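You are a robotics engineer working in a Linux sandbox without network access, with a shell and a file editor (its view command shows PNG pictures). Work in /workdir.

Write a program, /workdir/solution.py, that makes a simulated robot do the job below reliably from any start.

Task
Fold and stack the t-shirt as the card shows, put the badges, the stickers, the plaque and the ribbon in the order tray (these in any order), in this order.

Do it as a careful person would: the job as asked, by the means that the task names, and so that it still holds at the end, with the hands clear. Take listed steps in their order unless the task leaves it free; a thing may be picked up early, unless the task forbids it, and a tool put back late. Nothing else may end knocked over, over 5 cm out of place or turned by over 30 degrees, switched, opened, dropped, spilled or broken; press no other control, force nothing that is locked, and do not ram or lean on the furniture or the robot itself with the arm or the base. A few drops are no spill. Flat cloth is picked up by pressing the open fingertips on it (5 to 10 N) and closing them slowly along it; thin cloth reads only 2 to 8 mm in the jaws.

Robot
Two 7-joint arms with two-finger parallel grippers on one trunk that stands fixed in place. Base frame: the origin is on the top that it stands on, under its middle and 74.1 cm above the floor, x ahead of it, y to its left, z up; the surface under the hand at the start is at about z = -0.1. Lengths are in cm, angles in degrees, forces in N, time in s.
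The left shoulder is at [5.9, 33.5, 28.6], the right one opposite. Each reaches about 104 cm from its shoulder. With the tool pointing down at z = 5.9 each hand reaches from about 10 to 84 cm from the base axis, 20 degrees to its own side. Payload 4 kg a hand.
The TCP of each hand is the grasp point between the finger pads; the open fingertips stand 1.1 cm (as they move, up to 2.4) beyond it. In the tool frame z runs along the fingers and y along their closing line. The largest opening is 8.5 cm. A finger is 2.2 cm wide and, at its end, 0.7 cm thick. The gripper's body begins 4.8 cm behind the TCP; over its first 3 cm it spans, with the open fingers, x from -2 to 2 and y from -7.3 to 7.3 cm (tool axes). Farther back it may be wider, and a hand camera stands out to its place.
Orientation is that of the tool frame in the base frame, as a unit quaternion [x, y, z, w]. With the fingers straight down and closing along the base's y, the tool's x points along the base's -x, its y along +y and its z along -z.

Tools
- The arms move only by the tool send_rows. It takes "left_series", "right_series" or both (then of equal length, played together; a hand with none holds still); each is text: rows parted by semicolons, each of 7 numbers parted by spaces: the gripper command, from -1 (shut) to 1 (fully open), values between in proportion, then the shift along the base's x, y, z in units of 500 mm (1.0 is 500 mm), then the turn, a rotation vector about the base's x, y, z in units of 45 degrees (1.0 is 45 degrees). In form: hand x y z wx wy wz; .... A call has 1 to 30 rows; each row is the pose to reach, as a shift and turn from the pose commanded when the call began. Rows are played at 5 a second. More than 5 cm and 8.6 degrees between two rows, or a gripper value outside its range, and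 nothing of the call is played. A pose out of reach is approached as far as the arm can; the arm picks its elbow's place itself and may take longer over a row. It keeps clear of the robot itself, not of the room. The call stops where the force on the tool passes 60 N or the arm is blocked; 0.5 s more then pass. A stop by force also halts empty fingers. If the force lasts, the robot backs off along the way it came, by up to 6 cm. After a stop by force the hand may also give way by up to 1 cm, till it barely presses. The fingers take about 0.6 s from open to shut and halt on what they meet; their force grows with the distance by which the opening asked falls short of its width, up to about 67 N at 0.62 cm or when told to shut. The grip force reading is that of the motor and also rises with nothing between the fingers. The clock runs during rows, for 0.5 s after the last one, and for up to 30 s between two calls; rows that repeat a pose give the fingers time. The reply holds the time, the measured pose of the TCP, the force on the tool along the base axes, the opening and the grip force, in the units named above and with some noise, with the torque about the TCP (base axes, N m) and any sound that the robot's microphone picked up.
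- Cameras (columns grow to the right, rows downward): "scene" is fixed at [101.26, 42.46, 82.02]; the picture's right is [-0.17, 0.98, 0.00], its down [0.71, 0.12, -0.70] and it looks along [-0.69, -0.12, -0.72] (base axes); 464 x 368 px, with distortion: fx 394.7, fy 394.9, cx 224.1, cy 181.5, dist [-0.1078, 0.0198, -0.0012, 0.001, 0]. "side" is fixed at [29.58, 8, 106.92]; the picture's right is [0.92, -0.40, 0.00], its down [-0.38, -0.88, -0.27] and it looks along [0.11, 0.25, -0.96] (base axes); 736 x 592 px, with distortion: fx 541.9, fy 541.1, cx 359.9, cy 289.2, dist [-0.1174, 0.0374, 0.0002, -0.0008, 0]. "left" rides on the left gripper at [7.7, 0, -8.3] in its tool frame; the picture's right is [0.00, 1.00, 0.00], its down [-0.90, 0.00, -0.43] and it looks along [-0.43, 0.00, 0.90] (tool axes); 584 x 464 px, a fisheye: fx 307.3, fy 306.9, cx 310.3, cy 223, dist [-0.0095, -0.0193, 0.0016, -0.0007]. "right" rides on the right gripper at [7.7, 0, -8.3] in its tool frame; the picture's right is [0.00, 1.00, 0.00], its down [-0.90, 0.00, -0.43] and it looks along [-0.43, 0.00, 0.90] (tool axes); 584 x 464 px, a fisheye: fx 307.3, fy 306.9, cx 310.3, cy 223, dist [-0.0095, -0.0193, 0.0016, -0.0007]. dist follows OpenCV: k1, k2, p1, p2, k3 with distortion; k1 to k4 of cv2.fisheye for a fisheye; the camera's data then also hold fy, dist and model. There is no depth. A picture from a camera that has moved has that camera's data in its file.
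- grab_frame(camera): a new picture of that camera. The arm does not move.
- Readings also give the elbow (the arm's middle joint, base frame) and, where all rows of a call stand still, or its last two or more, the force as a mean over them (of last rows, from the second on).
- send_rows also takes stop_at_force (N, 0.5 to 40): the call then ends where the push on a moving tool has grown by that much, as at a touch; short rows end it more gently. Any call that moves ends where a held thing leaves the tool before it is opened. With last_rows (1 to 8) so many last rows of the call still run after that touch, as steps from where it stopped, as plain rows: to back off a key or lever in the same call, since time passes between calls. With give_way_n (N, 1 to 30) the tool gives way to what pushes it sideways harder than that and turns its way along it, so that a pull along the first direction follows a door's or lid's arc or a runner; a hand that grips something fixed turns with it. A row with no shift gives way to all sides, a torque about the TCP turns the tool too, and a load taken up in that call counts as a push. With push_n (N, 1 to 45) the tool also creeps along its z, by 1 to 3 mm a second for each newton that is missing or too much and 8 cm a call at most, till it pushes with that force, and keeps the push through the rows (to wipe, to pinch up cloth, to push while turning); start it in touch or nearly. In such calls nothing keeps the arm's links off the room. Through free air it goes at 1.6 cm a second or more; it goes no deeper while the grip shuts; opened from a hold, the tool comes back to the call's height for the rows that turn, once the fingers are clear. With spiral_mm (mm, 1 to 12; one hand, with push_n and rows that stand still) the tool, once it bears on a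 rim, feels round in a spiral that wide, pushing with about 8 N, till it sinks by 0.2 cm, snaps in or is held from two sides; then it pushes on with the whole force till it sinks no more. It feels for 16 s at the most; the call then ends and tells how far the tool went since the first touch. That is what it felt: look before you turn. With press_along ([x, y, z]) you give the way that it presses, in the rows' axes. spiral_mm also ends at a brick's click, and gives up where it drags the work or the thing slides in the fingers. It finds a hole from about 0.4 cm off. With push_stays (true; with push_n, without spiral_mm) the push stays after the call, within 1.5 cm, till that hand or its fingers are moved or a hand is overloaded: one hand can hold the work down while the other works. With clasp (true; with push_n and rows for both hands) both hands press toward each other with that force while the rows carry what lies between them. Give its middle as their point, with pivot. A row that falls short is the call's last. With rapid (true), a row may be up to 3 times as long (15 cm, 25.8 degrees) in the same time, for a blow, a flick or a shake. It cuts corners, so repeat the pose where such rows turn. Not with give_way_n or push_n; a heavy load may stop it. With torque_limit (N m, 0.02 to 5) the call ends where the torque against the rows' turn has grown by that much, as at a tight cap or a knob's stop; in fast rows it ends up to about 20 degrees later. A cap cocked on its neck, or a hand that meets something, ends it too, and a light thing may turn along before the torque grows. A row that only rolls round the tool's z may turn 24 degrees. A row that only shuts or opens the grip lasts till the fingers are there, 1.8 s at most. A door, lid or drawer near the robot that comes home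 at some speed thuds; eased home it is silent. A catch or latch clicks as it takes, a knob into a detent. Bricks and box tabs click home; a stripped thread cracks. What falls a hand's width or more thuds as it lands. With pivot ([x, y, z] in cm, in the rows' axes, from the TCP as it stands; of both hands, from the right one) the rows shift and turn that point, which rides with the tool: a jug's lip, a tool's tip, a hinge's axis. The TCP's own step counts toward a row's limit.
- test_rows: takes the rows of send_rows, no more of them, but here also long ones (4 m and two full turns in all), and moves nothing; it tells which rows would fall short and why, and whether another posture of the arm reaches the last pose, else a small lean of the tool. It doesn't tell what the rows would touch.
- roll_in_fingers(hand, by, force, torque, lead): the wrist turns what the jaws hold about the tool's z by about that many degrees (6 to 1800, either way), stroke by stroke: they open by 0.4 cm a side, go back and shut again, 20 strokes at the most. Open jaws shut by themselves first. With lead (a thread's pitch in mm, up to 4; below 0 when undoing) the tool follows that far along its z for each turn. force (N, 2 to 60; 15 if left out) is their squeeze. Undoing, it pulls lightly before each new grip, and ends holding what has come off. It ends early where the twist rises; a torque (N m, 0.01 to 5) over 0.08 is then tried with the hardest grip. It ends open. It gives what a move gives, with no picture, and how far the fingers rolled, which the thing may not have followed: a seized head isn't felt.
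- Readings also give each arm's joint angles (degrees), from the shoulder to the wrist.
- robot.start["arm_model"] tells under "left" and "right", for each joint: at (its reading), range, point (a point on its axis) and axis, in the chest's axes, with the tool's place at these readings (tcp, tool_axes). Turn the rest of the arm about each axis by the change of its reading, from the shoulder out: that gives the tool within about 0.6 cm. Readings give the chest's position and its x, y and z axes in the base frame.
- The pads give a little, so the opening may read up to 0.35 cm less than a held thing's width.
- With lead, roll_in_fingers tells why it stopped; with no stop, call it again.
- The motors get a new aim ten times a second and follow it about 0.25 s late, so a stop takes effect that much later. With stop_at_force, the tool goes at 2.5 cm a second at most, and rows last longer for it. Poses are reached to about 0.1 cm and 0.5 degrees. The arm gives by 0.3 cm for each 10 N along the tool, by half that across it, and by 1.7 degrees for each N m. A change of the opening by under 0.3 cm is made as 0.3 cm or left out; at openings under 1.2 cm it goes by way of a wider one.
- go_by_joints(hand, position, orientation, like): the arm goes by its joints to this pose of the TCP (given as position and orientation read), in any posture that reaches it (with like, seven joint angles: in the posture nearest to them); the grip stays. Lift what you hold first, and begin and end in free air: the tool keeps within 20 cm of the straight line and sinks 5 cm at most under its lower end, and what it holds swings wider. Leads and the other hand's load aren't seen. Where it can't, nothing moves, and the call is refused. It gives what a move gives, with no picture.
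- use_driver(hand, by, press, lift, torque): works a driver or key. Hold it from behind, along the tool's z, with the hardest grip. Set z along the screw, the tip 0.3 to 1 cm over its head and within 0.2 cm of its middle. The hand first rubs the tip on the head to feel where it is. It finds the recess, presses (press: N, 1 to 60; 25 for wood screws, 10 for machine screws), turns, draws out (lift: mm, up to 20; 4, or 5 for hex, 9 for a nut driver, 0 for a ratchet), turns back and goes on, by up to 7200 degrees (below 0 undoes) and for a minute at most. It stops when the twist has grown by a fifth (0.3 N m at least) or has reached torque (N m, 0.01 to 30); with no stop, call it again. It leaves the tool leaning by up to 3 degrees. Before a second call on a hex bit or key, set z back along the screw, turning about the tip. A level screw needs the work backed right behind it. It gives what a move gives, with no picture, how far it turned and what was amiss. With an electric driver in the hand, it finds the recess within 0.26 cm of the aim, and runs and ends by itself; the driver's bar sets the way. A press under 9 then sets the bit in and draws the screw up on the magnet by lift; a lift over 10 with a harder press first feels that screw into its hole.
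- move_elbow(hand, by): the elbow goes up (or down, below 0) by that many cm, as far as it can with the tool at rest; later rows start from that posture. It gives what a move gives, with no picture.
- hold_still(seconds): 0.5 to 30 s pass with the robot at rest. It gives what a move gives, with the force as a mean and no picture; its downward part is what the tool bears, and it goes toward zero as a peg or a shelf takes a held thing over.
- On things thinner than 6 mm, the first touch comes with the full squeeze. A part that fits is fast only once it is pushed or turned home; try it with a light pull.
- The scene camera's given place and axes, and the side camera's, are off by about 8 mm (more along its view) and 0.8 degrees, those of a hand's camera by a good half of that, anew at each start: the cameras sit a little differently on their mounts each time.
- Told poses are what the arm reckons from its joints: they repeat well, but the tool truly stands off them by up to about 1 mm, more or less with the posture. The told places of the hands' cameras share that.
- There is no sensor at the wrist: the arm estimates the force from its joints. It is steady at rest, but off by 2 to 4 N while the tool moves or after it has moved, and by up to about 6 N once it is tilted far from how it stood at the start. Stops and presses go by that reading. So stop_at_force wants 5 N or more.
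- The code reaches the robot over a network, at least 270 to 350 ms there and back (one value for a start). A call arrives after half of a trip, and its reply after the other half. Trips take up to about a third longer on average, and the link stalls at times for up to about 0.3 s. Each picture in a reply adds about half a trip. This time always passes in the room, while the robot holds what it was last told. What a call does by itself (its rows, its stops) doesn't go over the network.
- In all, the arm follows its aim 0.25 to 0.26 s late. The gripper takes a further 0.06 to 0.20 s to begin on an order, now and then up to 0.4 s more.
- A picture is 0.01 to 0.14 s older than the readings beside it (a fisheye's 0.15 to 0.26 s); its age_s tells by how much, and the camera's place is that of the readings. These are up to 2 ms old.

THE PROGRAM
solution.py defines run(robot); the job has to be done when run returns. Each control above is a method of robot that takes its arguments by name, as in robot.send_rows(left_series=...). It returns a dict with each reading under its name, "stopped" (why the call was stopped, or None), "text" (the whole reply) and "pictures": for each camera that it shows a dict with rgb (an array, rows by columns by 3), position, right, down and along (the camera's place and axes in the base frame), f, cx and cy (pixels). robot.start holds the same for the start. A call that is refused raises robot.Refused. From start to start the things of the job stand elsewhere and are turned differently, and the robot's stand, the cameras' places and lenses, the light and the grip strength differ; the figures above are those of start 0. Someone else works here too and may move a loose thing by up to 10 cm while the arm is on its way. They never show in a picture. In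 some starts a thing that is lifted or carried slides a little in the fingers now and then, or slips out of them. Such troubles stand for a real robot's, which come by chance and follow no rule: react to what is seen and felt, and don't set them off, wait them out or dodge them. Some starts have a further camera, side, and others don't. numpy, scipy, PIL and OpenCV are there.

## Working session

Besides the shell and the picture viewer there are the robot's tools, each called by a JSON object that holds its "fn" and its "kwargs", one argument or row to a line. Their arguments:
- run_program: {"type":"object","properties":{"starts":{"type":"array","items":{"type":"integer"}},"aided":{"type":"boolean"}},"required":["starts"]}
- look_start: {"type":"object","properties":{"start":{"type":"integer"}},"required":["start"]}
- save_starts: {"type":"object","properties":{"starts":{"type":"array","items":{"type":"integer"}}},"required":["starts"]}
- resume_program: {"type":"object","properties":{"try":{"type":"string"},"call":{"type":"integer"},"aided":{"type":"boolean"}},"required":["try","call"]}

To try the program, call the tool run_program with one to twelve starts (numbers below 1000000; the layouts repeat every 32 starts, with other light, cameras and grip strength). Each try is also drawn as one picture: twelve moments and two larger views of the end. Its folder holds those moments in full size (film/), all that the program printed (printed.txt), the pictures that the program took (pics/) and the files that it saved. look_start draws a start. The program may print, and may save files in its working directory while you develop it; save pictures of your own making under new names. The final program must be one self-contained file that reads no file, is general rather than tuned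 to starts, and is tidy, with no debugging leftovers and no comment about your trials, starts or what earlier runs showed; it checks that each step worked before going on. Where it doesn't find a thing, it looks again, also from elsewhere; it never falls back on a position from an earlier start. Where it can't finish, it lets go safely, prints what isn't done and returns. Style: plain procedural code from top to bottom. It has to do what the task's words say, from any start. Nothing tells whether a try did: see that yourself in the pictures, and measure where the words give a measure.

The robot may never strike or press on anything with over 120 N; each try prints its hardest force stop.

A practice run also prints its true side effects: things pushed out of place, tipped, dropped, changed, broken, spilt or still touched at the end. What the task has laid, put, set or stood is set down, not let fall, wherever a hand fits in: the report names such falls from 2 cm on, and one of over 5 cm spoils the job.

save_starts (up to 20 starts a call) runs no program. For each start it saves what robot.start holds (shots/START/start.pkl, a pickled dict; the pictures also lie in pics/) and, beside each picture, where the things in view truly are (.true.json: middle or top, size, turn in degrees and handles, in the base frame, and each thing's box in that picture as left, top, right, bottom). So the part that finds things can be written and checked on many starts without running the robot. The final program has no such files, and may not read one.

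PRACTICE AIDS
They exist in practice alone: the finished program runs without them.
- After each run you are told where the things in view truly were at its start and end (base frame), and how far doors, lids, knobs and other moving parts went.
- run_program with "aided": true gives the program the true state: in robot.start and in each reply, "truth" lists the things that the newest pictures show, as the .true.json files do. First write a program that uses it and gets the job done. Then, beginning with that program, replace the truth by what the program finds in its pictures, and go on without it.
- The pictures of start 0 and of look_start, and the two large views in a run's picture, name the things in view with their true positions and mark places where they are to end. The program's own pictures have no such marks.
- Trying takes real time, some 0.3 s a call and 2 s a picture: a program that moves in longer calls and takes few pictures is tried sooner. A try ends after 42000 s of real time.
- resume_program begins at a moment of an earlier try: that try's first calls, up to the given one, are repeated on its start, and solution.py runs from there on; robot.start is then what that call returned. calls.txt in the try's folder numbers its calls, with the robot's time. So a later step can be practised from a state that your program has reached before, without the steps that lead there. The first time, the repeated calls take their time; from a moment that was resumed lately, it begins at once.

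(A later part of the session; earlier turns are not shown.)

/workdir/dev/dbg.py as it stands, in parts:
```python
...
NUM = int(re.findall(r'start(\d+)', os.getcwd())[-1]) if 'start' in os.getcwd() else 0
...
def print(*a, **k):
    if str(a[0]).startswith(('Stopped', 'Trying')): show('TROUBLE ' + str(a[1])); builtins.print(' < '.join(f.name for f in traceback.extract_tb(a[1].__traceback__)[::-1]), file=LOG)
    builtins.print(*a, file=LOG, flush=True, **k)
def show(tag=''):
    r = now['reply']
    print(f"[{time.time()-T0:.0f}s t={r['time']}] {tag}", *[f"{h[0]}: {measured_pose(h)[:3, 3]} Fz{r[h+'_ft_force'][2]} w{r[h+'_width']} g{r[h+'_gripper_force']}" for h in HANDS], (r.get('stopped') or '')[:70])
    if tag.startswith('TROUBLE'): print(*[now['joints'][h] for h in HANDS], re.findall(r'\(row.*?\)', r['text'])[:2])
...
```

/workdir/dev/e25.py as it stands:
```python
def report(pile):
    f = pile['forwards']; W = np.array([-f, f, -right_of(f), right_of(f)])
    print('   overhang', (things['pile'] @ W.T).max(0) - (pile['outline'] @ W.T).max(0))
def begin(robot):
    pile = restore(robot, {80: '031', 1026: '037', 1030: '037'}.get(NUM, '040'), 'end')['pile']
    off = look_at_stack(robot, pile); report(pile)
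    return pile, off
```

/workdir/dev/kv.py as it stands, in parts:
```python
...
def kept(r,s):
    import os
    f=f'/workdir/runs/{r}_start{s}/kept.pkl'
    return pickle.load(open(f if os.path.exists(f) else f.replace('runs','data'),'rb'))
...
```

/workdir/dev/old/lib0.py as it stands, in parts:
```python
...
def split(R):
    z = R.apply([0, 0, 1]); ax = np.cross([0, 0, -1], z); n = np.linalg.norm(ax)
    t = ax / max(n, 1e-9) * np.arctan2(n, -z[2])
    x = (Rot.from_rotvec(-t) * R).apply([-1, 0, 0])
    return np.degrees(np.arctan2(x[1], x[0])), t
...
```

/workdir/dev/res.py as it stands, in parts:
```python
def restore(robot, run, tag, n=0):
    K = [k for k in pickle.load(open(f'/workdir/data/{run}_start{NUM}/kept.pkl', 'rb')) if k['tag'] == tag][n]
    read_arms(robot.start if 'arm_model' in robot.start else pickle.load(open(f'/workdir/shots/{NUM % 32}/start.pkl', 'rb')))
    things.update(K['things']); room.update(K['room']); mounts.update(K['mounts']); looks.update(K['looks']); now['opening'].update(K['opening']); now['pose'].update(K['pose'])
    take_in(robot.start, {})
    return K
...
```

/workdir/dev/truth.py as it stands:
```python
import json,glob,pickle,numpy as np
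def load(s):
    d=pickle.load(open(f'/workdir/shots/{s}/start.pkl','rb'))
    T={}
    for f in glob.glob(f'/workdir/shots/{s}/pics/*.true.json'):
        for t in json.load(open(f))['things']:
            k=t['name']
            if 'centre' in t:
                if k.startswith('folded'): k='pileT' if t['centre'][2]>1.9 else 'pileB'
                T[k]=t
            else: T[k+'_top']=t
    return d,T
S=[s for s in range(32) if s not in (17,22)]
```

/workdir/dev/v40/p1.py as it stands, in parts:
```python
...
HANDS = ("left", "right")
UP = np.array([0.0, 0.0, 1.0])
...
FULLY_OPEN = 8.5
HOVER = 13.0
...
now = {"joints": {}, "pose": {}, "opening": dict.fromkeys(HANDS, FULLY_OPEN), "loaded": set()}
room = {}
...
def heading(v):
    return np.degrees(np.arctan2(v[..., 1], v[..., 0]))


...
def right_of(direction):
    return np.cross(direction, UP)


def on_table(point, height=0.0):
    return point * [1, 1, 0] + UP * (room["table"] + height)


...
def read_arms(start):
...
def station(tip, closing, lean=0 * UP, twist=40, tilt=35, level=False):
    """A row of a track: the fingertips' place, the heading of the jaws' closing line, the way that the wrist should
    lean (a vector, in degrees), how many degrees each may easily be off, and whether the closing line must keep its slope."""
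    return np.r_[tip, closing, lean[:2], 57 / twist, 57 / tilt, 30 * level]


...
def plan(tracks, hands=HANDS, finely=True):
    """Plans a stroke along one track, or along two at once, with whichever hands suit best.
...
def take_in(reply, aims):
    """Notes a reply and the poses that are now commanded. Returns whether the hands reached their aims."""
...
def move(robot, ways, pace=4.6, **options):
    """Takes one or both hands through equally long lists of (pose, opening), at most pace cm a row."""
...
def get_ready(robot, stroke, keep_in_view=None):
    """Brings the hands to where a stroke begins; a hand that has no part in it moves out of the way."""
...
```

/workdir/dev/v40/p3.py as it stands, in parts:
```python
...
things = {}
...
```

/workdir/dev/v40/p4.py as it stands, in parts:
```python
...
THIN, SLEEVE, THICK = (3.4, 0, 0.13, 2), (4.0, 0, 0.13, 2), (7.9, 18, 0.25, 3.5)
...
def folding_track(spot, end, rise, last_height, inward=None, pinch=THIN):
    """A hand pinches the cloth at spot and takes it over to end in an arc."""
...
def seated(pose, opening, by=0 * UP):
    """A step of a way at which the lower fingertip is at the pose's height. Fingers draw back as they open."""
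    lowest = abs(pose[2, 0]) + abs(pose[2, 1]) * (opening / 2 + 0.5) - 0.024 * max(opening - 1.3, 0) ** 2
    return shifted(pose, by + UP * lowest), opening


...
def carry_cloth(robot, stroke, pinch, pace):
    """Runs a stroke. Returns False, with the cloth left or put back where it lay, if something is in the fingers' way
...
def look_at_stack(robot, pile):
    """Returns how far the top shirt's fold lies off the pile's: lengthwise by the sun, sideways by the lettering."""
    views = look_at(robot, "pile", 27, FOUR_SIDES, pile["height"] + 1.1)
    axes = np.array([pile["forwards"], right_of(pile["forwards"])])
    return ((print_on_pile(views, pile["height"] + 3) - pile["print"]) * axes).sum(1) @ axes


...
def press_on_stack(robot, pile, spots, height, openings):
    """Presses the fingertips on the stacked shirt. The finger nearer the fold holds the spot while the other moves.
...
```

```bash
cd /workdir/dev; cat p5.py p6.py dbg.py res.py
```

```text
# ---------------------------------------------------------------- the order tray

TIP_HEIGHT = 0.7
CARRY_HEIGHT = 4.7
# How an item is gripped: the grip force at which the fingers stop, and the step by which they shut.
CARTON_GRIP, FIRM_GRIP = (0.65, 0.04), (4.0, 0.14)


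def finger_points(middle, closing, opening):
    """Points that cover both fingers, seen from above."""
    across, along = np.meshgrid([-1.1, 0, 1.1], np.outer([-1, 1], opening / 2 + np.array([0, 1.3])).ravel())
    return middle + along.reshape(-1, 1) * toward(closing) + across.reshape(-1, 1) * toward(closing + 90)


def grips_on(name):
    """Ways to grip an item, the roomiest first: the fingers' leeway, the heading of the closing line, the item's width."""
    middle, lengthwise, length, width = box_of(things[name])
    is_round = area_of(things[name]) < 0.86 * length * width and length < 1.25 * width
    grips = []
    for turn in range(0, 180, 15) if is_round else (90, 0):
        closing = heading(lengthwise) + turn
        size = np.ptp(things[name] @ toward(closing))
        fingers = finger_points(middle, closing, size + 1)
        leeway = min(distance_from(things[n], fingers).min() for n in things if n != name)
        if size < FULLY_OPEN - 0.9:
            grips.append((min(leeway, 1.5 if is_round or turn else 0.1), closing, size))
    return sorted(grips, reverse=True)


def places_in_tray(name, closing, size, placed):
    """Pairs of a place and a turn at which the item and the fingers fit into the tray, with the most room left over first."""
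    middle, lengthwise, length, width = box_of(things["tray"])
    lengthwise = lengthwise * np.sign(lengthwise @ (middle - room["card"].mean(0)))
    centre = box_of(things[name])[0]
    shape = np.r_[things[name][::6], finger_points(centre, closing, size + 0.4), [centre]] - centre
    spots = grid_about(middle, lengthwise, length / 2, 0.5).reshape(-1, 3)
    options = []
    for quarter in range(4):
        turn = wrap(heading(lengthwise) + 90 * quarter - closing)
        covered = spots[:, None] + Rotation.from_euler("z", turn, degrees=True).apply(shape)
        leeway = np.min([-distance_from(things["tray"], covered) - 0.5] + [distance_from(things[n], covered) for n in placed], (0, 2))
        offsets = covered - middle
        costs = 20 * np.maximum(1.2 - leeway, 0) ** 2 - (offsets @ lengthwise).min(1) - 0.3 * (offsets @ right_of(lengthwise)).min(1)
        options.append((costs.min() + abs(turn) / 100, spots[np.argmin(costs)], turn))
    return sorted(options, key=lambda option: option[0])


def placing_track(place, closing):
    return [station(on_table(place, height), closing, twist=4, tilt=4) for height in (TIP_HEIGHT + CARRY_HEIGHT, TIP_HEIGHT, HOVER)]


def item_stroke(name, placed):
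    """An item that stands beside the pile is first taken past it."""
    middle, options = box_of(things[name])[0], []
    past = middle + room["back"] * max(((things["pile"] - middle) @ room["back"]).max() + 3, 0)
    for leeway, closing, size in grips_on(name)[:4]:
        for cost, place, turn in places_in_tray(name, closing, size, placed)[:3]:
            stroke = plan([placing_track(middle, closing)[::-1] + placing_track(past, closing)[:1] + placing_track(place, closing + turn)])
            stroke.update(size=size, opening=min(size + 1 + 2 * np.clip(leeway, 0, 0.6), FULLY_OPEN))
            options.append((stroke["cost"] + cost - 8 * leeway, stroke))
    if not options:
        raise Trouble(f"the {name} cannot be gripped")
    return min(options, key=lambda option: option[0])[1]


def grip_gently(robot, hand, size, force, step):
    """Shuts the fingers until they press with a force. Returns whether they hold something of the expected size.
    The gripper makes no change as small as one of these steps, so each goes by way of a wider opening."""
    for opening in np.arange(size, max(size - 1.8, 1.2), -step):
        with contextlib.suppress(Trouble):  # a thing that the fingers barely touch may be reported as lost
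            move(robot, {hand: [(now["pose"][hand], opening + wider) for wider in (0.52, 0.52, 0, 0)]})
        if now["reply"][hand + "_gripper_force"] > force and robot.hold_still(seconds=0.5)[hand + "_gripper_force"] > 0.8 * force:
            now["loaded"].add(hand)
            return now["reply"][hand + "_width"] < size + 0.9
    return False


def lower(robot, hand, pose):
    """Lowers a held item until it bears on something. Returns whether it came down as far as the pose."""
    move(robot, {hand: [(shifted(pose, -0.5 * UP), now["opening"][hand])]}, pace=0.35, stop_at_force=6)
    return now["pose"][hand][2, 3] < pose[2, 3] + 1.6


def let_go_and_rise(robot, hand):
    pose, loose = now["pose"][hand], min(max(now["reply"][hand + "_width"] + 0.9, 2), FULLY_OPEN)
    rise = max(room["table"] + HOVER - pose[2, 3], 1) * UP
    now["loaded"].discard(hand)
    with contextlib.suppress(Trouble):  # a thing that is let go may be reported as lost
        move(robot, {hand: [(pose, loose)] * 3 + [(shifted(pose, rise / 2), loose)]}, pace=2)
    move(robot, {hand: [(shifted(pose, rise), loose)]}, pace=3)


def free_hands(robot):
    """Sets down whatever the hands hold, opens them and raises them."""
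    for hand in HANDS:
        pose = now["pose"][hand]
        if hand in now["loaded"] or (now["opening"][hand] == 0 and holding(hand)):
            lower(robot, hand, pose_from(pose[:3, :3], on_table(pose[:3, 3], TIP_HEIGHT)))
    for hand in HANDS:
        let_go_and_rise(robot, hand)


def put_in_tray(robot, name, placed, least_share):
    """One try at taking an item to a free place in the tray. It is put back if that place turns out not to be free."""
    stroke = item_stroke(name, placed)
    (hand, poses), = stroke["poses"].items()
    _, down, lifted, _, over, set_down, _ = stroke["marks"]
    get_ready(robot, stroke)
    move(robot, {hand: [(shifted(poses[down], 7.5 * UP), FULLY_OPEN)]})
    if has_moved(snap(robot, hand), name, least_share):
        raise Trouble(f"the {name} has been moved")
    move(robot, {hand: [(shifted(poses[down], height * UP), stroke["opening"]) for height in (7.5, 7.5, 6, 4)]})
    move(robot, {hand: [(shifted(poses[down], -0.3 * UP), stroke["opening"])]}, stop_at_force=10)
    if now["reply"]["stopped"] or not grip_gently(robot, hand, stroke["size"], *(CARTON_GRIP if name == "badges" else FIRM_GRIP)):
        raise Trouble(f"the fingers missed the {name}")
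    way = [(pose, now["opening"][hand]) for pose in poses[lifted:over + 1]]
    try:
        move(robot, {hand: way}, pace=2.5)
        if has_moved(snap(robot, hand), "tray", least_share) or not lower(robot, hand, poses[set_down]):
            move(robot, {hand: way[::-1]}, pace=2.5)
            lower(robot, hand, poses[down])
    finally:
        carried = now["pose"][hand] @ np.linalg.inv(poses[down])
        things[name] = things[name] @ carried[:3, :3].T + carried[:3, 3]
    let_go_and_rise(robot, hand)


def in_tray(name):
    return distance_from(things["tray"], things[name]).max() < 0.3


def fill_tray(robot):
    for name in ITEMS:
        look_at(robot, name, HOVER + 3)
    tried = []
    for _ in range(3 * len(ITEMS)):
        look_at(robot, "tray", 24, TWO_SIDES)
        placed = [name for name in ITEMS if in_tray(name)]
        if len(placed) == len(ITEMS):
            return
        name = max((n for n in ITEMS[::-1] if n not in placed), key=lambda n: min(grips_on(n)[0][0], 0.6))
        try:
            tried.append(name)
            put_in_tray(robot, name, placed, 0.6 / tried.count(name))  # glare can hide much of a thing that has not moved
        except Trouble as trouble:
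            print("Trying again:", trouble)
            free_hands(robot)
        look_at(robot, name, HOVER + 3)
    raise Trouble("not all things would go into the tray")


# ---------------------------------------------------------------- the job

def run(robot):
    read_arms(robot.start)
    take_in(robot.start, {})
    to_do = ["folding the t-shirt", "stacking it neatly", "filling the order tray"]
    try:
        survey(robot)
        feel_table(robot)
        keep_off(ITEMS + ("tray", "pile"))
        pile = measure_pile(robot)
        forwards = lay_out(robot, pile)
        forwards = fold_sides(robot, forwards, pile)
        fold_hem(robot, forwards, pile)
        to_do.remove("folding the t-shirt")
        stack(robot, forwards, pile)
        try:
            neaten(robot, pile)
            to_do.remove("stacking it neatly")
        except Trouble as trouble:
            print("The stack is left as it is:", trouble)
            free_hands(robot)
        keep_off(())
        fill_tray(robot)
        to_do.remove("filling the order tray")
    except (Trouble, robot.Refused) as trouble:
        print("Stopped:", trouble)
        with contextlib.suppress(Trouble, robot.Refused):
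            free_hands(robot)
    print("Not done: " + ", ".join(to_do) if to_do else "The t-shirt is on its pile and the four things are in the order tray.")
import re, os, sys, time, builtins, pickle, traceback
NUM = int(re.findall(r'start(\d+)', os.getcwd())[-1]) if 'start' in os.getcwd() else 0
LOG = open('log.txt', 'w'); T0 = time.time(); KEPT = []
np.set_printoptions(precision=1, suppress=True, linewidth=170)
def print(*a, **k):
    if str(a[0]).startswith(('Stopped', 'Trying')): show('TROUBLE ' + str(a[1])); builtins.print(' < '.join(f.name for f in traceback.extract_tb(a[1].__traceback__)[::-1]), file=LOG)
    builtins.print(*a, file=LOG, flush=True, **k)
def show(tag=''):
    r = now['reply']
    print(f"[{time.time()-T0:.0f}s t={r['time']}] {tag}", *[f"{h[0]}: {measured_pose(h)[:3, 3]} Fz{r[h+'_ft_force'][2]} w{r[h+'_width']} g{r[h+'_gripper_force']}" for h in HANDS], (r.get('stopped') or '')[:70])
    if tag.startswith('TROUBLE'): print(*[now['joints'][h] for h in HANDS], re.findall(r'\(row.*?\)', r['text'])[:2])
def hook(after):
    name = after.__name__[1:]; f = globals()[name]
    def wrapped(*a, **k):
        r = f(*a, **k)
        try: after(r, sys._getframe(1).f_code.co_name, sys._getframe(1).f_locals, *a, **k)
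        except Exception: print('HOOK', traceback.format_exc()[-300:])
        return r
    globals()[name] = wrapped
def state(): return dict(things=dict(things), room=dict(room), mounts=dict(mounts), time=now['reply']['time'], pose=dict(now['pose']), looks=dict(looks), opening=dict(now['opening']))
def keep(tag, views, at, way, **more):
    out = things.get({'end': 'pile', 'tray': 'tray'}.get(tag, 'shirt'))
    m = at + 22 * way; m[2] = room['table'] + {'end': 4.5, 'tray': 2.5}.get(tag, .5); g = grid_about(m, way, 28, .14)
    im = np.zeros(g.shape, 'uint8')
    for v in views[::-1]:
        px = pixels_of(v, g).astype('f'); ok = cv2.remap(v['clear'], px, None, 0) > 0
        im[ok] = cv2.remap(v['rgb'], px, None, 1)[ok]
    im = im[::-1, :, ::-1].copy()
    for p in out[::4]: cv2.circle(im, (int(((p - m) @ right_of(way) + 28) / .14), int((28 - (p - m) @ way) / .14)), 0, (255, 255, 255), -1)
    cv2.imwrite(f'k{len(KEPT):02d}_{tag}.png', im)
    KEPT.append(dict(tag=tag, views=[{k: x for k, x in v.items() if k not in ('hsv', 'grey')} for v in views], at=at, way=way, **state(), **more))
    pickle.dump(KEPT, open('kept.pkl', 'wb'))
    show(f'{tag} {np.array(box_of(out)[2:])}')
    for t in views[-1]['truth']:
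        if t['name'] == 'green t-shirt': print('    truth', {k: v for k, v in t.items() if k not in ('name', 'box')})
def snap(robot, hand):
    r = robot.grab_frame(camera=hand); LAST[hand] = r['pictures'][hand]['rgb']
    return dict(view_of(r['pictures'][hand], hand), rgb=r['pictures'][hand]['rgb'], truth=r.get('truth', []))
LAST = {}
@hook
def _look_at(views, caller, L, robot, name, *a):
    if name == 'shirt':
        way = L.get('forwards', room['back']); tag = {'shake_out': 'lay1', 'lay_out': 'lay2', 'fold_sides': 'side', 'fold_hem': 'hem' if len(a) > 1 else 'pull', 'stack': 'pull'}.get(caller, 'again')
        keep(tag, views, L['hem'] if 'hem' in L else box_of(things['shirt'])[0] - 22 * way, way, pile=L.get('pile'))
    if caller == 'look_at_stack': f = L['pile']['forwards']; keep('end', views, L['pile']['fold'] - 11 * f, f, pile=L['pile'])
    if name == 'tray' and all(map(in_tray, ITEMS)): keep('tray', views, box_of(things['tray'])[0] - 22 * room['back'], room['back'])
@hook
def _move(r, caller, L, robot, ways, *a, **k):
    if caller == 'move_past': L = sys._getframe(3).f_locals
    if 'scoop' in L:
        if ways is L['scoop']:
            s = L['stroke']; print('stroke cost %.1f' % s['cost'], s.get('choice', ''), 'cramped %.1f' % s.get('cramped', 0), *[np.degrees(np.arccos(-s['poses'][h][s['marks'], 2, 2])).round() for h in s['poses']]); show('pinched')
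        if k: show('TROUBLE guard' if now['reply']['stopped'] else 'guard')
        if ways is L['carry']: show('carried')
        if ways is L['give_up']: show('TROUBLE gave up')
    if caller == 'grip_gently': h = L['hand']; print('   grip %.2f' % L['opening'], now['reply'][h + '_width'], now['reply'][h + '_gripper_force'])
    if caller in ('lower', 'feel_table') and k: show(caller)
@hook
def _layers_left_behind(r, caller, L, *a):
    for h in HANDS: cv2.imwrite(f'{h[0]}_lift{len(KEPT)}.png', LAST[h][..., ::-1])
    show(f'lifted, left behind: {r}')
@hook
def _best_place(r, *a): print('place', r[0], ((heading(r[1]) - heading(room['back'])) % 360).round(), '%.0fs' % (time.time() - T0))
@hook
def _measure_pile(r, *a): print('pile', r['fold'], r['short'], *((r['print'] - r['fold']) @ np.array([r['forwards'], right_of(r['forwards'])]).T))
@hook
def _look_at_stack(r, c, L, robot, p): print('   off', r @ np.array([p['forwards'], right_of(p['forwards'])]).T)
@hook
def _item_stroke(s, caller, L, name, placed): print(name, *s['poses'], 'cost %.1f' % s['cost'], box_of(things[name])[0], np.array(box_of(things[name])[2:] + (s['size'], s['opening'])))
_go = go
def go(robot, hand, joints, splits=2):
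    t, q = now['reply']['time'], now['joints'][hand]
    _go(robot, hand, joints, splits)
    e = np.abs(now['joints'][hand] - joints).max()
    if e > 6 or splits < 2: print('     go', hand, splits, 'by %.0f in %.1f s, off %.1f' % (np.abs(joints - q).max(), now['reply']['time'] - t, e))
run2 = run
def run(robot):
    try: run2(robot)
    except Trouble as e: print('Stopped', e)
    except Exception: print(traceback.format_exc())
def restore(robot, run, tag, n=0):
    K = [k for k in pickle.load(open(f'/workdir/data/{run}_start{NUM}/kept.pkl', 'rb')) if k['tag'] == tag][n]
    read_arms(robot.start if 'arm_model' in robot.start else pickle.load(open(f'/workdir/shots/{NUM % 32}/start.pkl', 'rb')))
    things.update(K['things']); room.update(K['room']); mounts.update(K['mounts']); looks.update(K['looks']); now['opening'].update(K['opening']); now['pose'].update(K['pose'])
    take_in(robot.start, {})
    return K
SHOTS = []
def shot(robot, tag=''):
    r = robot.grab_frame(camera='scene'); p = r['pictures']['scene']; d = on_table(things['pile'].mean(0), 9) - p['position']
    u, v = (int(p['f'] * (d @ p[a]) / (d @ p['along']) + p[c]) for a, c in (('right', 'cx'), ('down', 'cy')))
    cv2.imwrite(f'q{len(SHOTS):02d}{tag}.png', cv2.resize(cv2.getRectSubPix(p['rgb'][..., ::-1].copy(), (130, 130), (u, v)), (260, 260), interpolation=cv2.INTER_CUBIC)); SHOTS.append(0)
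    for t in r.get('truth', []):
        if t['name'] == 'green t-shirt': print(tag, 'top %.1f' % (t['top_z'] - room['table']), t['neck'])
```

```bash
cd /workdir/dev; ls ../data/040_start309[35]/kept.pkl ../data/037_start1030/kept.pkl ../data/031_start80/kept.pkl; cat eva.py; cat mkk.py | head -40; cat sv.sh; ls ../runs | tail -20
cat > e27.py <<'EOF'
def draw(robot, pile, off, inward, extra):
    forwards = pile["forwards"]
    middle = pile["fold"] + forwards * pile["length"] / 2 + UP * (pile["height"] + 1)
    grip = middle - inward * (np.ptp(pile["outline"] @ inward) / 2 - 3.5)
    print('drawn', carry_cloth(robot, plan([folding_track(grip + off, grip + off - inward * (off @ inward + extra), 0.1, 1, inward, THICK)]), THICK, 2))
def run2(robot):
    pile, off = begin(robot)
    side = right_of(pile['forwards'])
    if abs(off @ side) > 0.8:
        draw(robot, pile, off, side * np.sign(off @ side), 1.2)
        off = look_at_stack(robot, pile); report(pile)
    for height in (2.0,):
        press_on_stack(robot, pile, [(pile["length"] - 8, aside) for aside in (5.9, -6.3)], height, np.linspace(2.2, FULLY_OPEN, 12))
        look_at_stack(robot, pile); report(pile)
    press_on_stack(robot, pile, [(3.3, -5.5), (7.7, -5.5), (6, 0), (3.3, 0), (3.3, 5.5), (7.7, 5.5)], 0.55, [FULLY_OPEN] * 2)
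    look_at_stack(robot, pile); report(pile)
EOF
bash mk.sh p1.py p2.py p3.py p4.py p5.py p6.py dbg.py res.py e25.py e27.py
```

```text
../data/031_start80/kept.pkl
../data/037_start1030/kept.pkl
../data/040_start3093/kept.pkl
../data/040_start3095/kept.pkl
# eva.py run start: all looks at the stack
import sys,os,subprocess,cv2,numpy as np,glob
n=len(glob.glob(f'/workdir/runs/{sys.argv[1]}_start{sys.argv[2]}/k*_end.png')); R=[]
for i in range(n): subprocess.run(['python3','ev.py']+sys.argv[1:],env=dict(os.environ,I=str(i),OMP_NUM_THREADS='1')); R.append(cv2.imread('a.png')[:,:440])
cv2.imwrite('a.png',np.hstack([np.vstack([r[:,:220],r[:,220:]]) for r in R]))
os.system(f"grep -E 'off \\[|overhang|TROUBLE|pinched|Error' /workdir/runs/{sys.argv[1]}_start{sys.argv[2]}/log.txt")
# mkk.py run start: rebuilds the program's state (kept.pkl) from the saved pictures; prints the calls that end each look at the stack
src=open('rp.py').read().split('_go=go')[0]; exec(src)
F=[f for f in sorted(glob.glob(D+'/*.png')) if '/000' not in f]; P=[json.load(open(f[:-3]+'json')) for f in F]
f=Fake(s%32,globals()); read_arms(f.start); take_in(f.start,{})
p=f.start['pictures']['left']; k=np.array([p['right'],p['down'],p['along']])@(now['pose']['left'][:3,3]-p['position'])
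tip=np.array([p['position']+k@np.array([p['right'],p['down'],p['along']]) for p in P])
survey(f); feel_table(f); room['table']=tip[10:14,2].mean()-25; keep_off(ITEMS+('tray','pile')); pile=measure_pile(f)
E=[i for i in range(20,len(F)-3) if np.ptp(tip[i:i+4],axis=0).max()<1 and abs(tip[i,2]-room['table']-27)<.5]
C=[l.split()[0] for l in open(f'/workdir/runs/{r}_start{s}/calls.txt') if 'grab_frame' in l]
print(s,'table %.2f'%room['table'],'truth',load(s%32)[1]['badges']['foot_top_z'][0],'calls',[C[i+3] for i in E],k)
pickle.dump([dict(tag='end',things=things,room=room,mounts=mounts,looks=looks,opening=now['opening'],pose={},pile=pile)],open(f'/workdir/data/{r}_start{s}/kept.pkl','wb'))
# save a run's data, list its troubles
cd /workdir; for d in runs/$1_start*; do b=$(basename $d); mkdir -p data/$b; cp $d/kept.pkl $d/log.txt $d/calls.txt data/$b/ 2>/dev/null; done
grep -H -B1 -A1 -E 'TROUBLE|Traceback' runs/$1_start*/log.txt | sed 's/runs.....start//; s/.log.txt//' | cut -c1-230
039_start2057
039_start2060
039_start2061
039_start2066
039_start2073
039_start2074
039_start2075
040_start3073
040_start3079
040_start3086
040_start3088
040_start3091
040_start3092
040_start3093
040_start3095
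040_start3096
040_start3101
040_start3102
040_start3103
041_start1026
```

{"fn": "resume_program", "kwargs": {
  "try": "040_start3095",
  "call": 168,
  "aided": true
}}

```text
start 3095: the program ran to its end; ended at 511 s after 13 calls; force stops 0; side effects: none; picture: runs/042_start3095/film.png
truly, at the start (base frame, cm): green t-shirt middle [17.3, -16.9, 2.6], its own corners (two of the hem, then the upper outer ends) [[11.2, -22.0, -0.4], [16.5, -17.0, -0.4], [27.1, -21.9, -0.4], [8.3, -14.0, -0.4]], the middle of its top edge [25.4, -13.8, 0.0], 21% lying open; badges middle [45.8, -33.3, 1.0], turned 41.0 degrees; order tray top [64.9, -27.3, -0.2], turned -23.0 degrees; stickers middle [42.0, -41.0, 1.2], turned -42.0 degrees; plaque middle [50.9, -43.3, 0.5], turned 67.0 degrees; ribbon middle [47.5, -64.3, 0.7], turned -175.0 degrees; folded green t-shirt middle [32.7, -54.7, 2.5]; folded green t-shirt middle [32.6, -53.8, 0.5]
truly, at the end (base frame, cm): green t-shirt middle [32.9, -56.4, 4.7], its own corners (two of the hem, then the upper outer ends) [[34.6, -44.7, 4.1], [41.8, -53.2, 5.0], [33.6, -56.3, 4.8], [35.6, -58.3, 5.4]], the middle of its top edge [39.1, -48.8, 3.9], 28% lying open; badges middle [45.8, -33.3, 1.0], turned 41.0 degrees; order tray top [64.9, -27.3, -0.2], turned -23.0 degrees; stickers middle [42.0, -41.0, 1.2], turned -42.0 degrees; plaque middle [50.9, -43.3, 0.5], turned 67.0 degrees; ribbon middle [47.5, -64.3, 0.7], turned -175.0 degrees; folded green t-shirt middle [32.7, -54.7, 2.3]; folded green t-shirt middle [32.6, -53.8, 0.4]; order tray middle [64.9, -27.3, 0.9], turned -23.0 degrees
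```

```bash
cd /workdir/dev; cat ../runs/042_start3095/log.txt | cut -c1-220;  OMP_NUM_THREADS=1 python3 eva.py 042 3095 | head -3
```

```text
[1702s t=494.4] end [22.  20.7] l: [40.5  4.9 21.5] Fz-0.4 w8.53 g0.1 r: [ 32.5 -54.7  26.4] Fz1.8 w8.5 g0.1 
    truth {'centre': [32.9, -56.4, 4.7], 'corners': [[19.4, -57.1, 4.7], [33.5, -69.4, 3.8], [45.7, -54.6, 5.1], [33.8, -42.6, 3.8]], 'top_z': 8.5, 'own_corners': [[34.6, -44.7, 4.1], [41.8, -53.2, 5.0], [33.6, -56.3, 4.
   off [0.4 1.6]
   overhang [ 0.5 -0.1 -0.   2.4]
[1715s t=511.0] TROUBLE an arm fell short of its aim l: [ 26.4 -49.2   8.4] Fz-0.1 w7.92 g0.2 r: [-22.5 -67.2  21.5] Fz0.4 w8.5 g0.1 
[ 72.9  80.    6.7   3.6 -15.4  75.6  44. ] [-127.4   21.9    4.    92.    -2.    66.1  -77. ] ['(row 1: joint 4 at its end (1 is at the shoulder)']
move < wrapped < carry_cloth < draw < run2 < run
Stopped an arm fell short of its aim
3095 corners (0.1,-7.8) (0.8,10.8) (19.9,9.6) (20.6,-7.3) neck (19.7,0.8) hem (19.6,-5.2) (18.3,5.8) top 9.1
   off [0.4 1.6]
   overhang [ 0.5 -0.1 -0.   2.4]
```

View /workdir/dev/a.png

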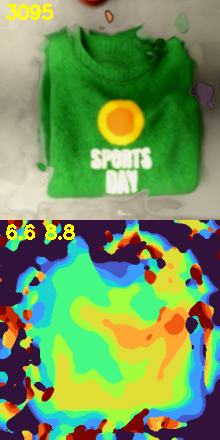

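```bash
cd /workdir/dev; cat > t64.py <<'EOF'
import pickle,sys
src=''.join(open(f'p{i}.py').read() for i in range(1,7)); exec(src)
from fake import Fake
np.set_printoptions(precision=1,suppress=True,linewidth=170)
import glob
for path in sorted(glob.glob('/workdir/data/039_start*/kept.pkl'))+['/workdir/data/040_start3095/kept.pkl','/workdir/data/040_start3093/kept.pkl','/workdir/data/037_start1030/kept.pkl']:
    s=int(path.split('start')[1].split('/')[0])
    K=[k for k in pickle.load(open(path,'rb')) if k['tag']=='end'][0]
    st=pickle.load(open(f'/workdir/shots/{s%32}/start.pkl','rb'))
    now['pose'].clear(); read_arms(st); take_in(st,{}); things.update(K['things']); room.update(K['room'])
    pile=K['pile']; f=pile['forwards']; out=[]
    for inward in (f,right_of(f),-right_of(f)):
        off=1.6*inward
        middle = pile["fold"] + f * pile["length"] / 2 + UP * (pile["height"] + 1)
        grip = middle - inward * (np.ptp(pile["outline"] @ inward) / 2 - 3.5)
        out.append([plan([folding_track(grip + off, grip - inward * 1.2, 0.1, 1, inward, THICK)],[h])['cost'] for h in HANDS])
    print(s,s%32,middle[:2],np.minimum(out,999).ravel())
EOF
OMP_NUM_THREADS=1 python3 t64.py; sed -n 150,168p ../runs/040_start3095/calls.txt | cut -c1-200
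```

```text
1024 0 [57.  21.5] [ 0.1  2.1  0.2  0.1  0.1 54.4]
1050 26 [59.1 29.9] [ 0.1 11.6  0.1  1.4  0.1 79.4]
2048 0 [57.  21.6] [ 0.1  2.1  0.1  0.1  0.1 54.2]
2051 3 [ 30.8 -50.3] [57.   0.1  4.6 17.6 69.8  0.1]
2052 4 [ 35.8 -48.7] [54.8  0.1  4.6  9.9 69.   0.1]
2057 9 [ 27.9 -47.6] [53.5  0.1  2.  22.8 58.   0. ]
2060 12 [ 34.1 -50.9] [61.8  0.1  6.2  9.8 78.4  0.1]
2061 13 [ 29.6 -47.1] [48.9  0.1  2.  19.2 57.8  0. ]
2066 18 [  2.6 -61.3] [248.6   0.1  40.6  18.5 999.    0. ]
2073 25 [  6.8 -52.4] [101.2   0.9 101.9  45.1 692.8   0. ]
2074 26 [59.  29.7] [ 0.1 11.2  0.1  1.2  0.1 78.7]
2075 27 [ 34.1 -53.5] [76.2  0.1  8.7 10.2 84.7  0.1]
3095 23 [ 32.5 -54.7] [84.9  0.1  9.5 20.2 95.7  0.1]
3093 21 [ 48.2 -58.9] [346.3   0.1  33.8   0.2 889.7   0.1]
1030 6 [ 32.7 -55.7] [ 87.1   0.1  11.4   9.  106.8   0.1]
150 433.1 s send_rows
151 435.4 s send_rows
152 438.7 s send_rows
153 440.5 s send_rows
154 440.9 s grab_frame
155 447.9 s send_rows
156 453.8 s send_rows
157 458.2 s send_rows
158 459.9 s send_rows
159 463.9 s go_by_joints
160 465.8 s go_by_joints
161 469.6 s go_by_joints
162 469.9 s grab_frame
163 473.3 s send_rows
164 473.7 s grab_frame
165 477.1 s send_rows
166 477.5 s grab_frame
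167 480.9 s send_rows
168 481.3 s grab_frame
```

```bash
cd /workdir/dev; cat > e28.py <<'EOF'
def slide(robot, pile, spot, height, by):
    forwards = pile["forwards"]
    spot = pile["fold"] + np.array(spot) @ [forwards, right_of(forwards)] + UP * pile["height"]
    tips = [on_table(spot, HOVER + 1), spot + 6.3 * UP, spot + height * UP, spot + height * UP + by, spot + by + 6.3 * UP, on_table(spot + by, HOVER + 1)]
    stroke = plan([[station(tip, heading(forwards), 0 * forwards, 10, 25, True) for tip in tips]], finely=False)
    print('cost', stroke['cost'], list(stroke['poses']))
    get_ready(robot, stroke)
    (hand, poses), = stroke["poses"].items()
    way = [seated(pose, FULLY_OPEN) for pose in poses[stroke['marks']]]
    move(robot, {hand: way[:3]}, 3); show('pressed')
    move(robot, {hand: way[3:4]}, 0.5); show('slid')
    move(robot, {hand: way[4:]}, 3)
def run2(robot):
    pile = restore(robot, {80: '031', 1026: '037', 1030: '037'}.get(NUM, '040'), 'end')['pile']
    side = right_of(pile['forwards'])
    slide(robot, pile, (8, -3), 0.8, -2.0 * side)
    off = look_at_stack(robot, pile); report(pile)
    for height in (2.0,):
        press_on_stack(robot, pile, [(pile["length"] - 8, aside) for aside in (5.9, -6.3)], height, np.linspace(2.2, FULLY_OPEN, 12))
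        look_at_stack(robot, pile); report(pile)
    press_on_stack(robot, pile, [(3.3, -5.5), (7.7, -5.5), (6, 0), (3.3, 0), (3.3, 5.5), (7.7, 5.5)], 0.55, [FULLY_OPEN] * 2)
    look_at_stack(robot, pile); report(pile)
EOF
bash mk.sh p1.py p2.py p3.py p4.py p5.py p6.py dbg.py res.py e25.py e28.py
```

```text
(no output)
```

{"fn": "resume_program", "kwargs": {
  "try": "040_start3095",
  "call": 168,
  "aided": true
}}

```text
start 3095: the program ran to its end; ended at 594 s after 35 calls; force stops 0; side effects: none; picture: runs/043_start3095/film.png
truly, at the start (base frame, cm): green t-shirt middle [17.3, -16.9, 2.6], its own corners (two of the hem, then the upper outer ends) [[11.2, -22.0, -0.4], [16.5, -17.0, -0.4], [27.1, -21.9, -0.4], [8.3, -14.0, -0.4]], the middle of its top edge [25.4, -13.8, 0.0], 21% lying open; badges middle [45.8, -33.3, 1.0], turned 41.0 degrees; order tray top [64.9, -27.3, -0.2], turned -23.0 degrees; stickers middle [42.0, -41.0, 1.2], turned -42.0 degrees; plaque middle [50.9, -43.3, 0.5], turned 67.0 degrees; ribbon middle [47.5, -64.3, 0.7], turned -175.0 degrees; folded green t-shirt middle [32.7, -54.7, 2.5]; folded green t-shirt middle [32.6, -53.8, 0.5]
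truly, at the end (base frame, cm): green t-shirt middle [32.4, -56.1, 4.2], its own corners (two of the hem, then the upper outer ends) [[34.2, -44.5, 4.0], [42.1, -52.9, 4.4], [33.0, -56.1, 4.4], [35.1, -57.9, 4.9]], the middle of its top edge [38.7, -48.4, 3.9], 28% lying open; badges middle [45.8, -33.3, 1.0], turned 41.0 degrees; order tray top [64.9, -27.3, -0.2], turned -23.0 degrees; stickers middle [42.0, -41.0, 1.2], turned -42.0 degrees; plaque middle [50.9, -43.3, 0.5], turned 67.0 degrees; ribbon middle [47.5, -64.3, 0.7], turned -175.0 degrees; folded green t-shirt middle [32.5, -54.6, 2.2]; folded green t-shirt middle [32.5, -53.7, 0.4]
```

```bash
cd /workdir/dev; grep -E 'cost|pressed|slid' ../runs/043_start3095/log.txt | cut -c1-220;  OMP_NUM_THREADS=1 python3 eva.py 043 3095
```

```text
cost 0.048148996759586726 ['right']
[15s t=492.6] pressed l: [40.5  4.9 21.5] Fz-0.5 w8.53 g0.1 r: [ 28.3 -54.6   2.7] Fz4.2 w8.53 g0.5 
[39s t=494.2] slid l: [40.5  4.9 21.5] Fz-0.5 w8.53 g0.0 r: [ 26.9 -53.3   2.7] Fz2.3 w8.53 g0.4 
3095 corners (0.0,-8.6) (0.6,10.2) (19.7,9.4) (20.4,-7.8) neck (19.6,0.2) hem (19.4,-5.7) (18.3,5.5) top 8.0
3095 corners (0.0,-8.6) (0.5,10.3) (19.7,9.7) (20.4,-7.8) neck (19.6,0.2) hem (19.4,-5.7) (18.6,5.7) top 7.5
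3095 corners (-0.1,-8.6) (0.4,10.3) (19.6,9.8) (20.4,-7.8) neck (19.7,0.3) hem (19.4,-5.7) (18.7,5.8) top 7.4
   off [0.3 0.5]
   overhang [ 0.5 -0.1  0.4  1.7]
   off [0.3 0.6]
   overhang [ 0.4 -0.   0.3  1.7]
   off [0.1 0.8]
   overhang [ 0.6 -0.   0.3  1.7]
```

View /workdir/dev/a.png

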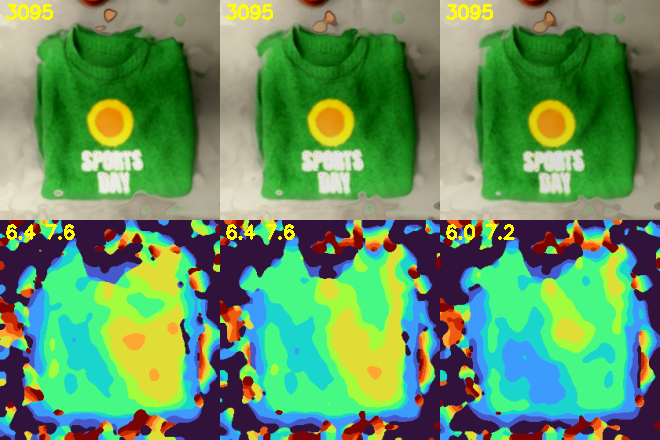

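```bash
cd /workdir; ls data | sed 's/_start.*//' | uniq -c | tr '\n' ' '; echo; for d in data/03[5-9]_start*; do [ -f $d/log.txt ] && echo $(basename $d) $(grep -E '^   off \[|^pile' $d/log.txt | sed -E 's/pile \[[^]]*\] ([0-9]).*/short \1/'); done; cat dev/ev.py; cat dev/fin.py
```

```text
     12 009      12 011      12 014      12 016      12 021      12 022      12 023      12 025      12 026      12 027      12 031      13 037      12 039      12 040       1 C.pkl       1 R015.pkl       1 SC.pkl       1 bp       1 ik_left.pkl       1 ik_right.pkl 
039_start1024 short 0 off [-0.3 -0.2] off [-0.6 -0.4]
039_start1050 short 0 off [-0.1 -0. ] off [-0.4 -0.3]
039_start2048 short 0 off [-0.2 0.5] off [-0.5 0.5]
039_start2051 short 0 off [-0.6 -0.2] off [-0.7 -0.2]
039_start2052 short 0 off [-0.5 0.9] off [0.7 0.7]
039_start2057 short 0 off [-0.2 0.1] off [-0.5 0.1]
039_start2060 short 0 off [-1.3 0.5] off [-1.6 0.4]
039_start2061 short 0 off [0.9 0.5] off [0.7 0.4]
039_start2066 short 3 off [2.3 0.1] off [-0.7 -0.1]
039_start2073 short 9 off [8.9 0.8] off [-0. 0.1]
039_start2074 short 0 off [0. 0.6] off [-0. 0.5]
039_start2075 short 0 off [-1.5 0.7] off [-1.8 0.6]
# ev.py run [starts]: close-ups + height maps of the finished stack, with the pile's outline; truth in the pile's frame
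__name__='x'; exec(open('st.py').read()); import re,ast,os; I=int(os.environ.get('I',-1))
r=sys.argv[1]; SS=sys.argv[2:] or sorted((d.split('start')[-1] for d in glob.glob(f'/workdir/runs/{r}_start*')),key=int); ims=[];L=[]
for s in SS:
    try: k=[k for k in kept(r,s) if k['tag']=='end'][I]
    except Exception: continue
    f=k['way']; fold=k['at']+11*f; A=np.array([f,right_of(f),UP]); use(k)
    pile=k['pile']['outline']
    H,im=heights(k,fold+11*f,f,half=14,zs=np.arange(2,10,.2))
    im=cv2.resize(im,(420,420),interpolation=cv2.INTER_CUBIC); c=np.median(im[140:280,120:150,1]); im=np.clip((im*(130/c)-50)*1.6,0,255).astype('uint8')
    for p in ((pile-fold)@A.T)[::3]: cv2.circle(im,(int((p[1]+14)*15),int((25-p[0])*15)),0,(255,0,255),-1)
    c=H[50:240,60:220]; ims+=[im,hpic(H,4,9)]; L+=[s,'%.1f %.1f'%(np.median(c),np.percentile(c,99.5))]
    m=re.findall(r"\] end.*\n\s+truth (.*)",open(f'/workdir/runs/{r}_start{s}/log.txt').read())
    if m:
        t=ast.literal_eval(m[I]); P=load(int(s)%32)[1].get('pileT')
        fm=lambda pts:' '.join('(%.1f,%.1f)'%tuple(p[:2]) for p in (np.array(pts)-fold)@A.T)
        print(s,'corners',fm(t['corners']),'neck',fm([t['neck']]),'hem',fm(t['own_corners'][:2]),'top %.1f'%(t['top_z']-room['table']))
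cv2.imwrite('a.png',montage(ims,8,220,L))
# fin.py run [starts]: first and last look at the pile from the saved pictures alone
__name__='x'; exec(open('st.py').read()); import json,os
def views_of(fs):
    V=[]
    for f in fs:
        p=json.load(open(f[:-3]+'json')); p['rgb']=cv2.imread(f)[...,::-1].copy(); h=f.split('_')[-1][:-4]
        v=view_of(p,h); v['rgb']=p['rgb']; V.append(v)
    return V
r=sys.argv[1]; SS=sys.argv[2:] or sorted((d.split('start')[-1] for d in glob.glob(f'/workdir/runs/{r}_start*')),key=int); ims=[];L=[]
read_arms(load(1)[0]); room['obstacles']['robot']=np.zeros((0,5)); forward=lambda h,q:(None,np.tile([0,0,1e4],(22,1))); now['joints']=dict.fromkeys(HANDS,0)
for s in SS:
    D=f'/workdir/runs/{r}_start{s}/pics'; D=D if os.path.exists(D+'/000_left.png') else D.replace('runs','data')
    fs=[f for f in sorted(glob.glob(D+'/*.png')) if f.endswith(('left.png','right.png')) and '/000' not in f]
    P=[json.load(open(f[:-3]+'json')) for f in fs]
    tip=np.array([np.array(p['position'])+np.array(p['along'])*12.94+np.array(p['down'])*2.33 for p in P])
    G=[i for i in range(len(fs)-3) if np.ptp(tip[i:i+4],axis=0).max()<2.5]; i0=next(i for i in G if tip[i,2]<28)
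    E=[i for i in G if i>i0+8 and np.linalg.norm((tip[i]-tip[i0])[:2])<6 and tip[i,2]>22]
    if not E: continue
    mounts.update({h:np.eye(4) for h in HANDS}); M=calibrate(views_of(fs[:10])); z=M[np.abs(M[:,2])<1.5,2]; room['table']=float(tip[i0:i0+4,2].mean()-25)
    V=views_of(fs[i0:i0+4]); things['pile']=on_table(tip[i0:i0+4].mean(0))+10*toward(np.arange(0,360,30.)); things['pile']=trace(V,'pile')[0]
    sun,let=print_on_pile(V,3.7); mid,al,_,_=box_of(things['pile']); f=max((al,-al,right_of(al),-right_of(al)),key=lambda w:w@(mid-let))
    pile=things['pile']; fold=mid-f*np.ptp(pile@f)/2; A=np.array([f,right_of(f),UP])
    V=views_of(fs[E[-1]:E[-1]+4]); k=dict(things=dict(things),room=dict(room),mounts=dict(mounts),views=V)
    H,im=heights(k,fold+11*f,f,half=14,zs=np.arange(2,10,.2)); out=trace(V,'pile',4.8)[0]
    im=cv2.resize(im,(420,420),interpolation=cv2.INTER_CUBIC); c=np.median(im[140:280,120:150,1]); im=np.clip((im*(130/c)-50)*1.6,0,255).astype('uint8')
    for p in ((pile-fold)@A.T)[::3]: cv2.circle(im,(int((p[1]+14)*15),int((25-p[0])*15)),1,(255,0,255),-1)
    c=H[50:240,60:220]; ims+=[im,hpic(H,4,9)]; L+=[s,'%.1f %.1f'%(np.median(c),np.percentile(c,99.5))]
    try: off=((print_on_pile(V,6.7)-[sun,let])*A[:2]).sum(1).round(1)
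    except Trouble: off=None
    W=np.array([-f,f,-right_of(f),right_of(f)]); ov=lambda o:(o@W.T).max(0)-(pile@W.T).max(0); o0=trace(views_of(fs[E[0]:E[0]+4]),'pile',4.8)[0]
    print(s,'print off',off,'overhang fold/neck/left/right: first',ov(o0),'last',ov(out),'pile',np.ptp(pile@A[:2].T,axis=0))
cv2.imwrite('a.png',montage(ims,8,220,L))
```

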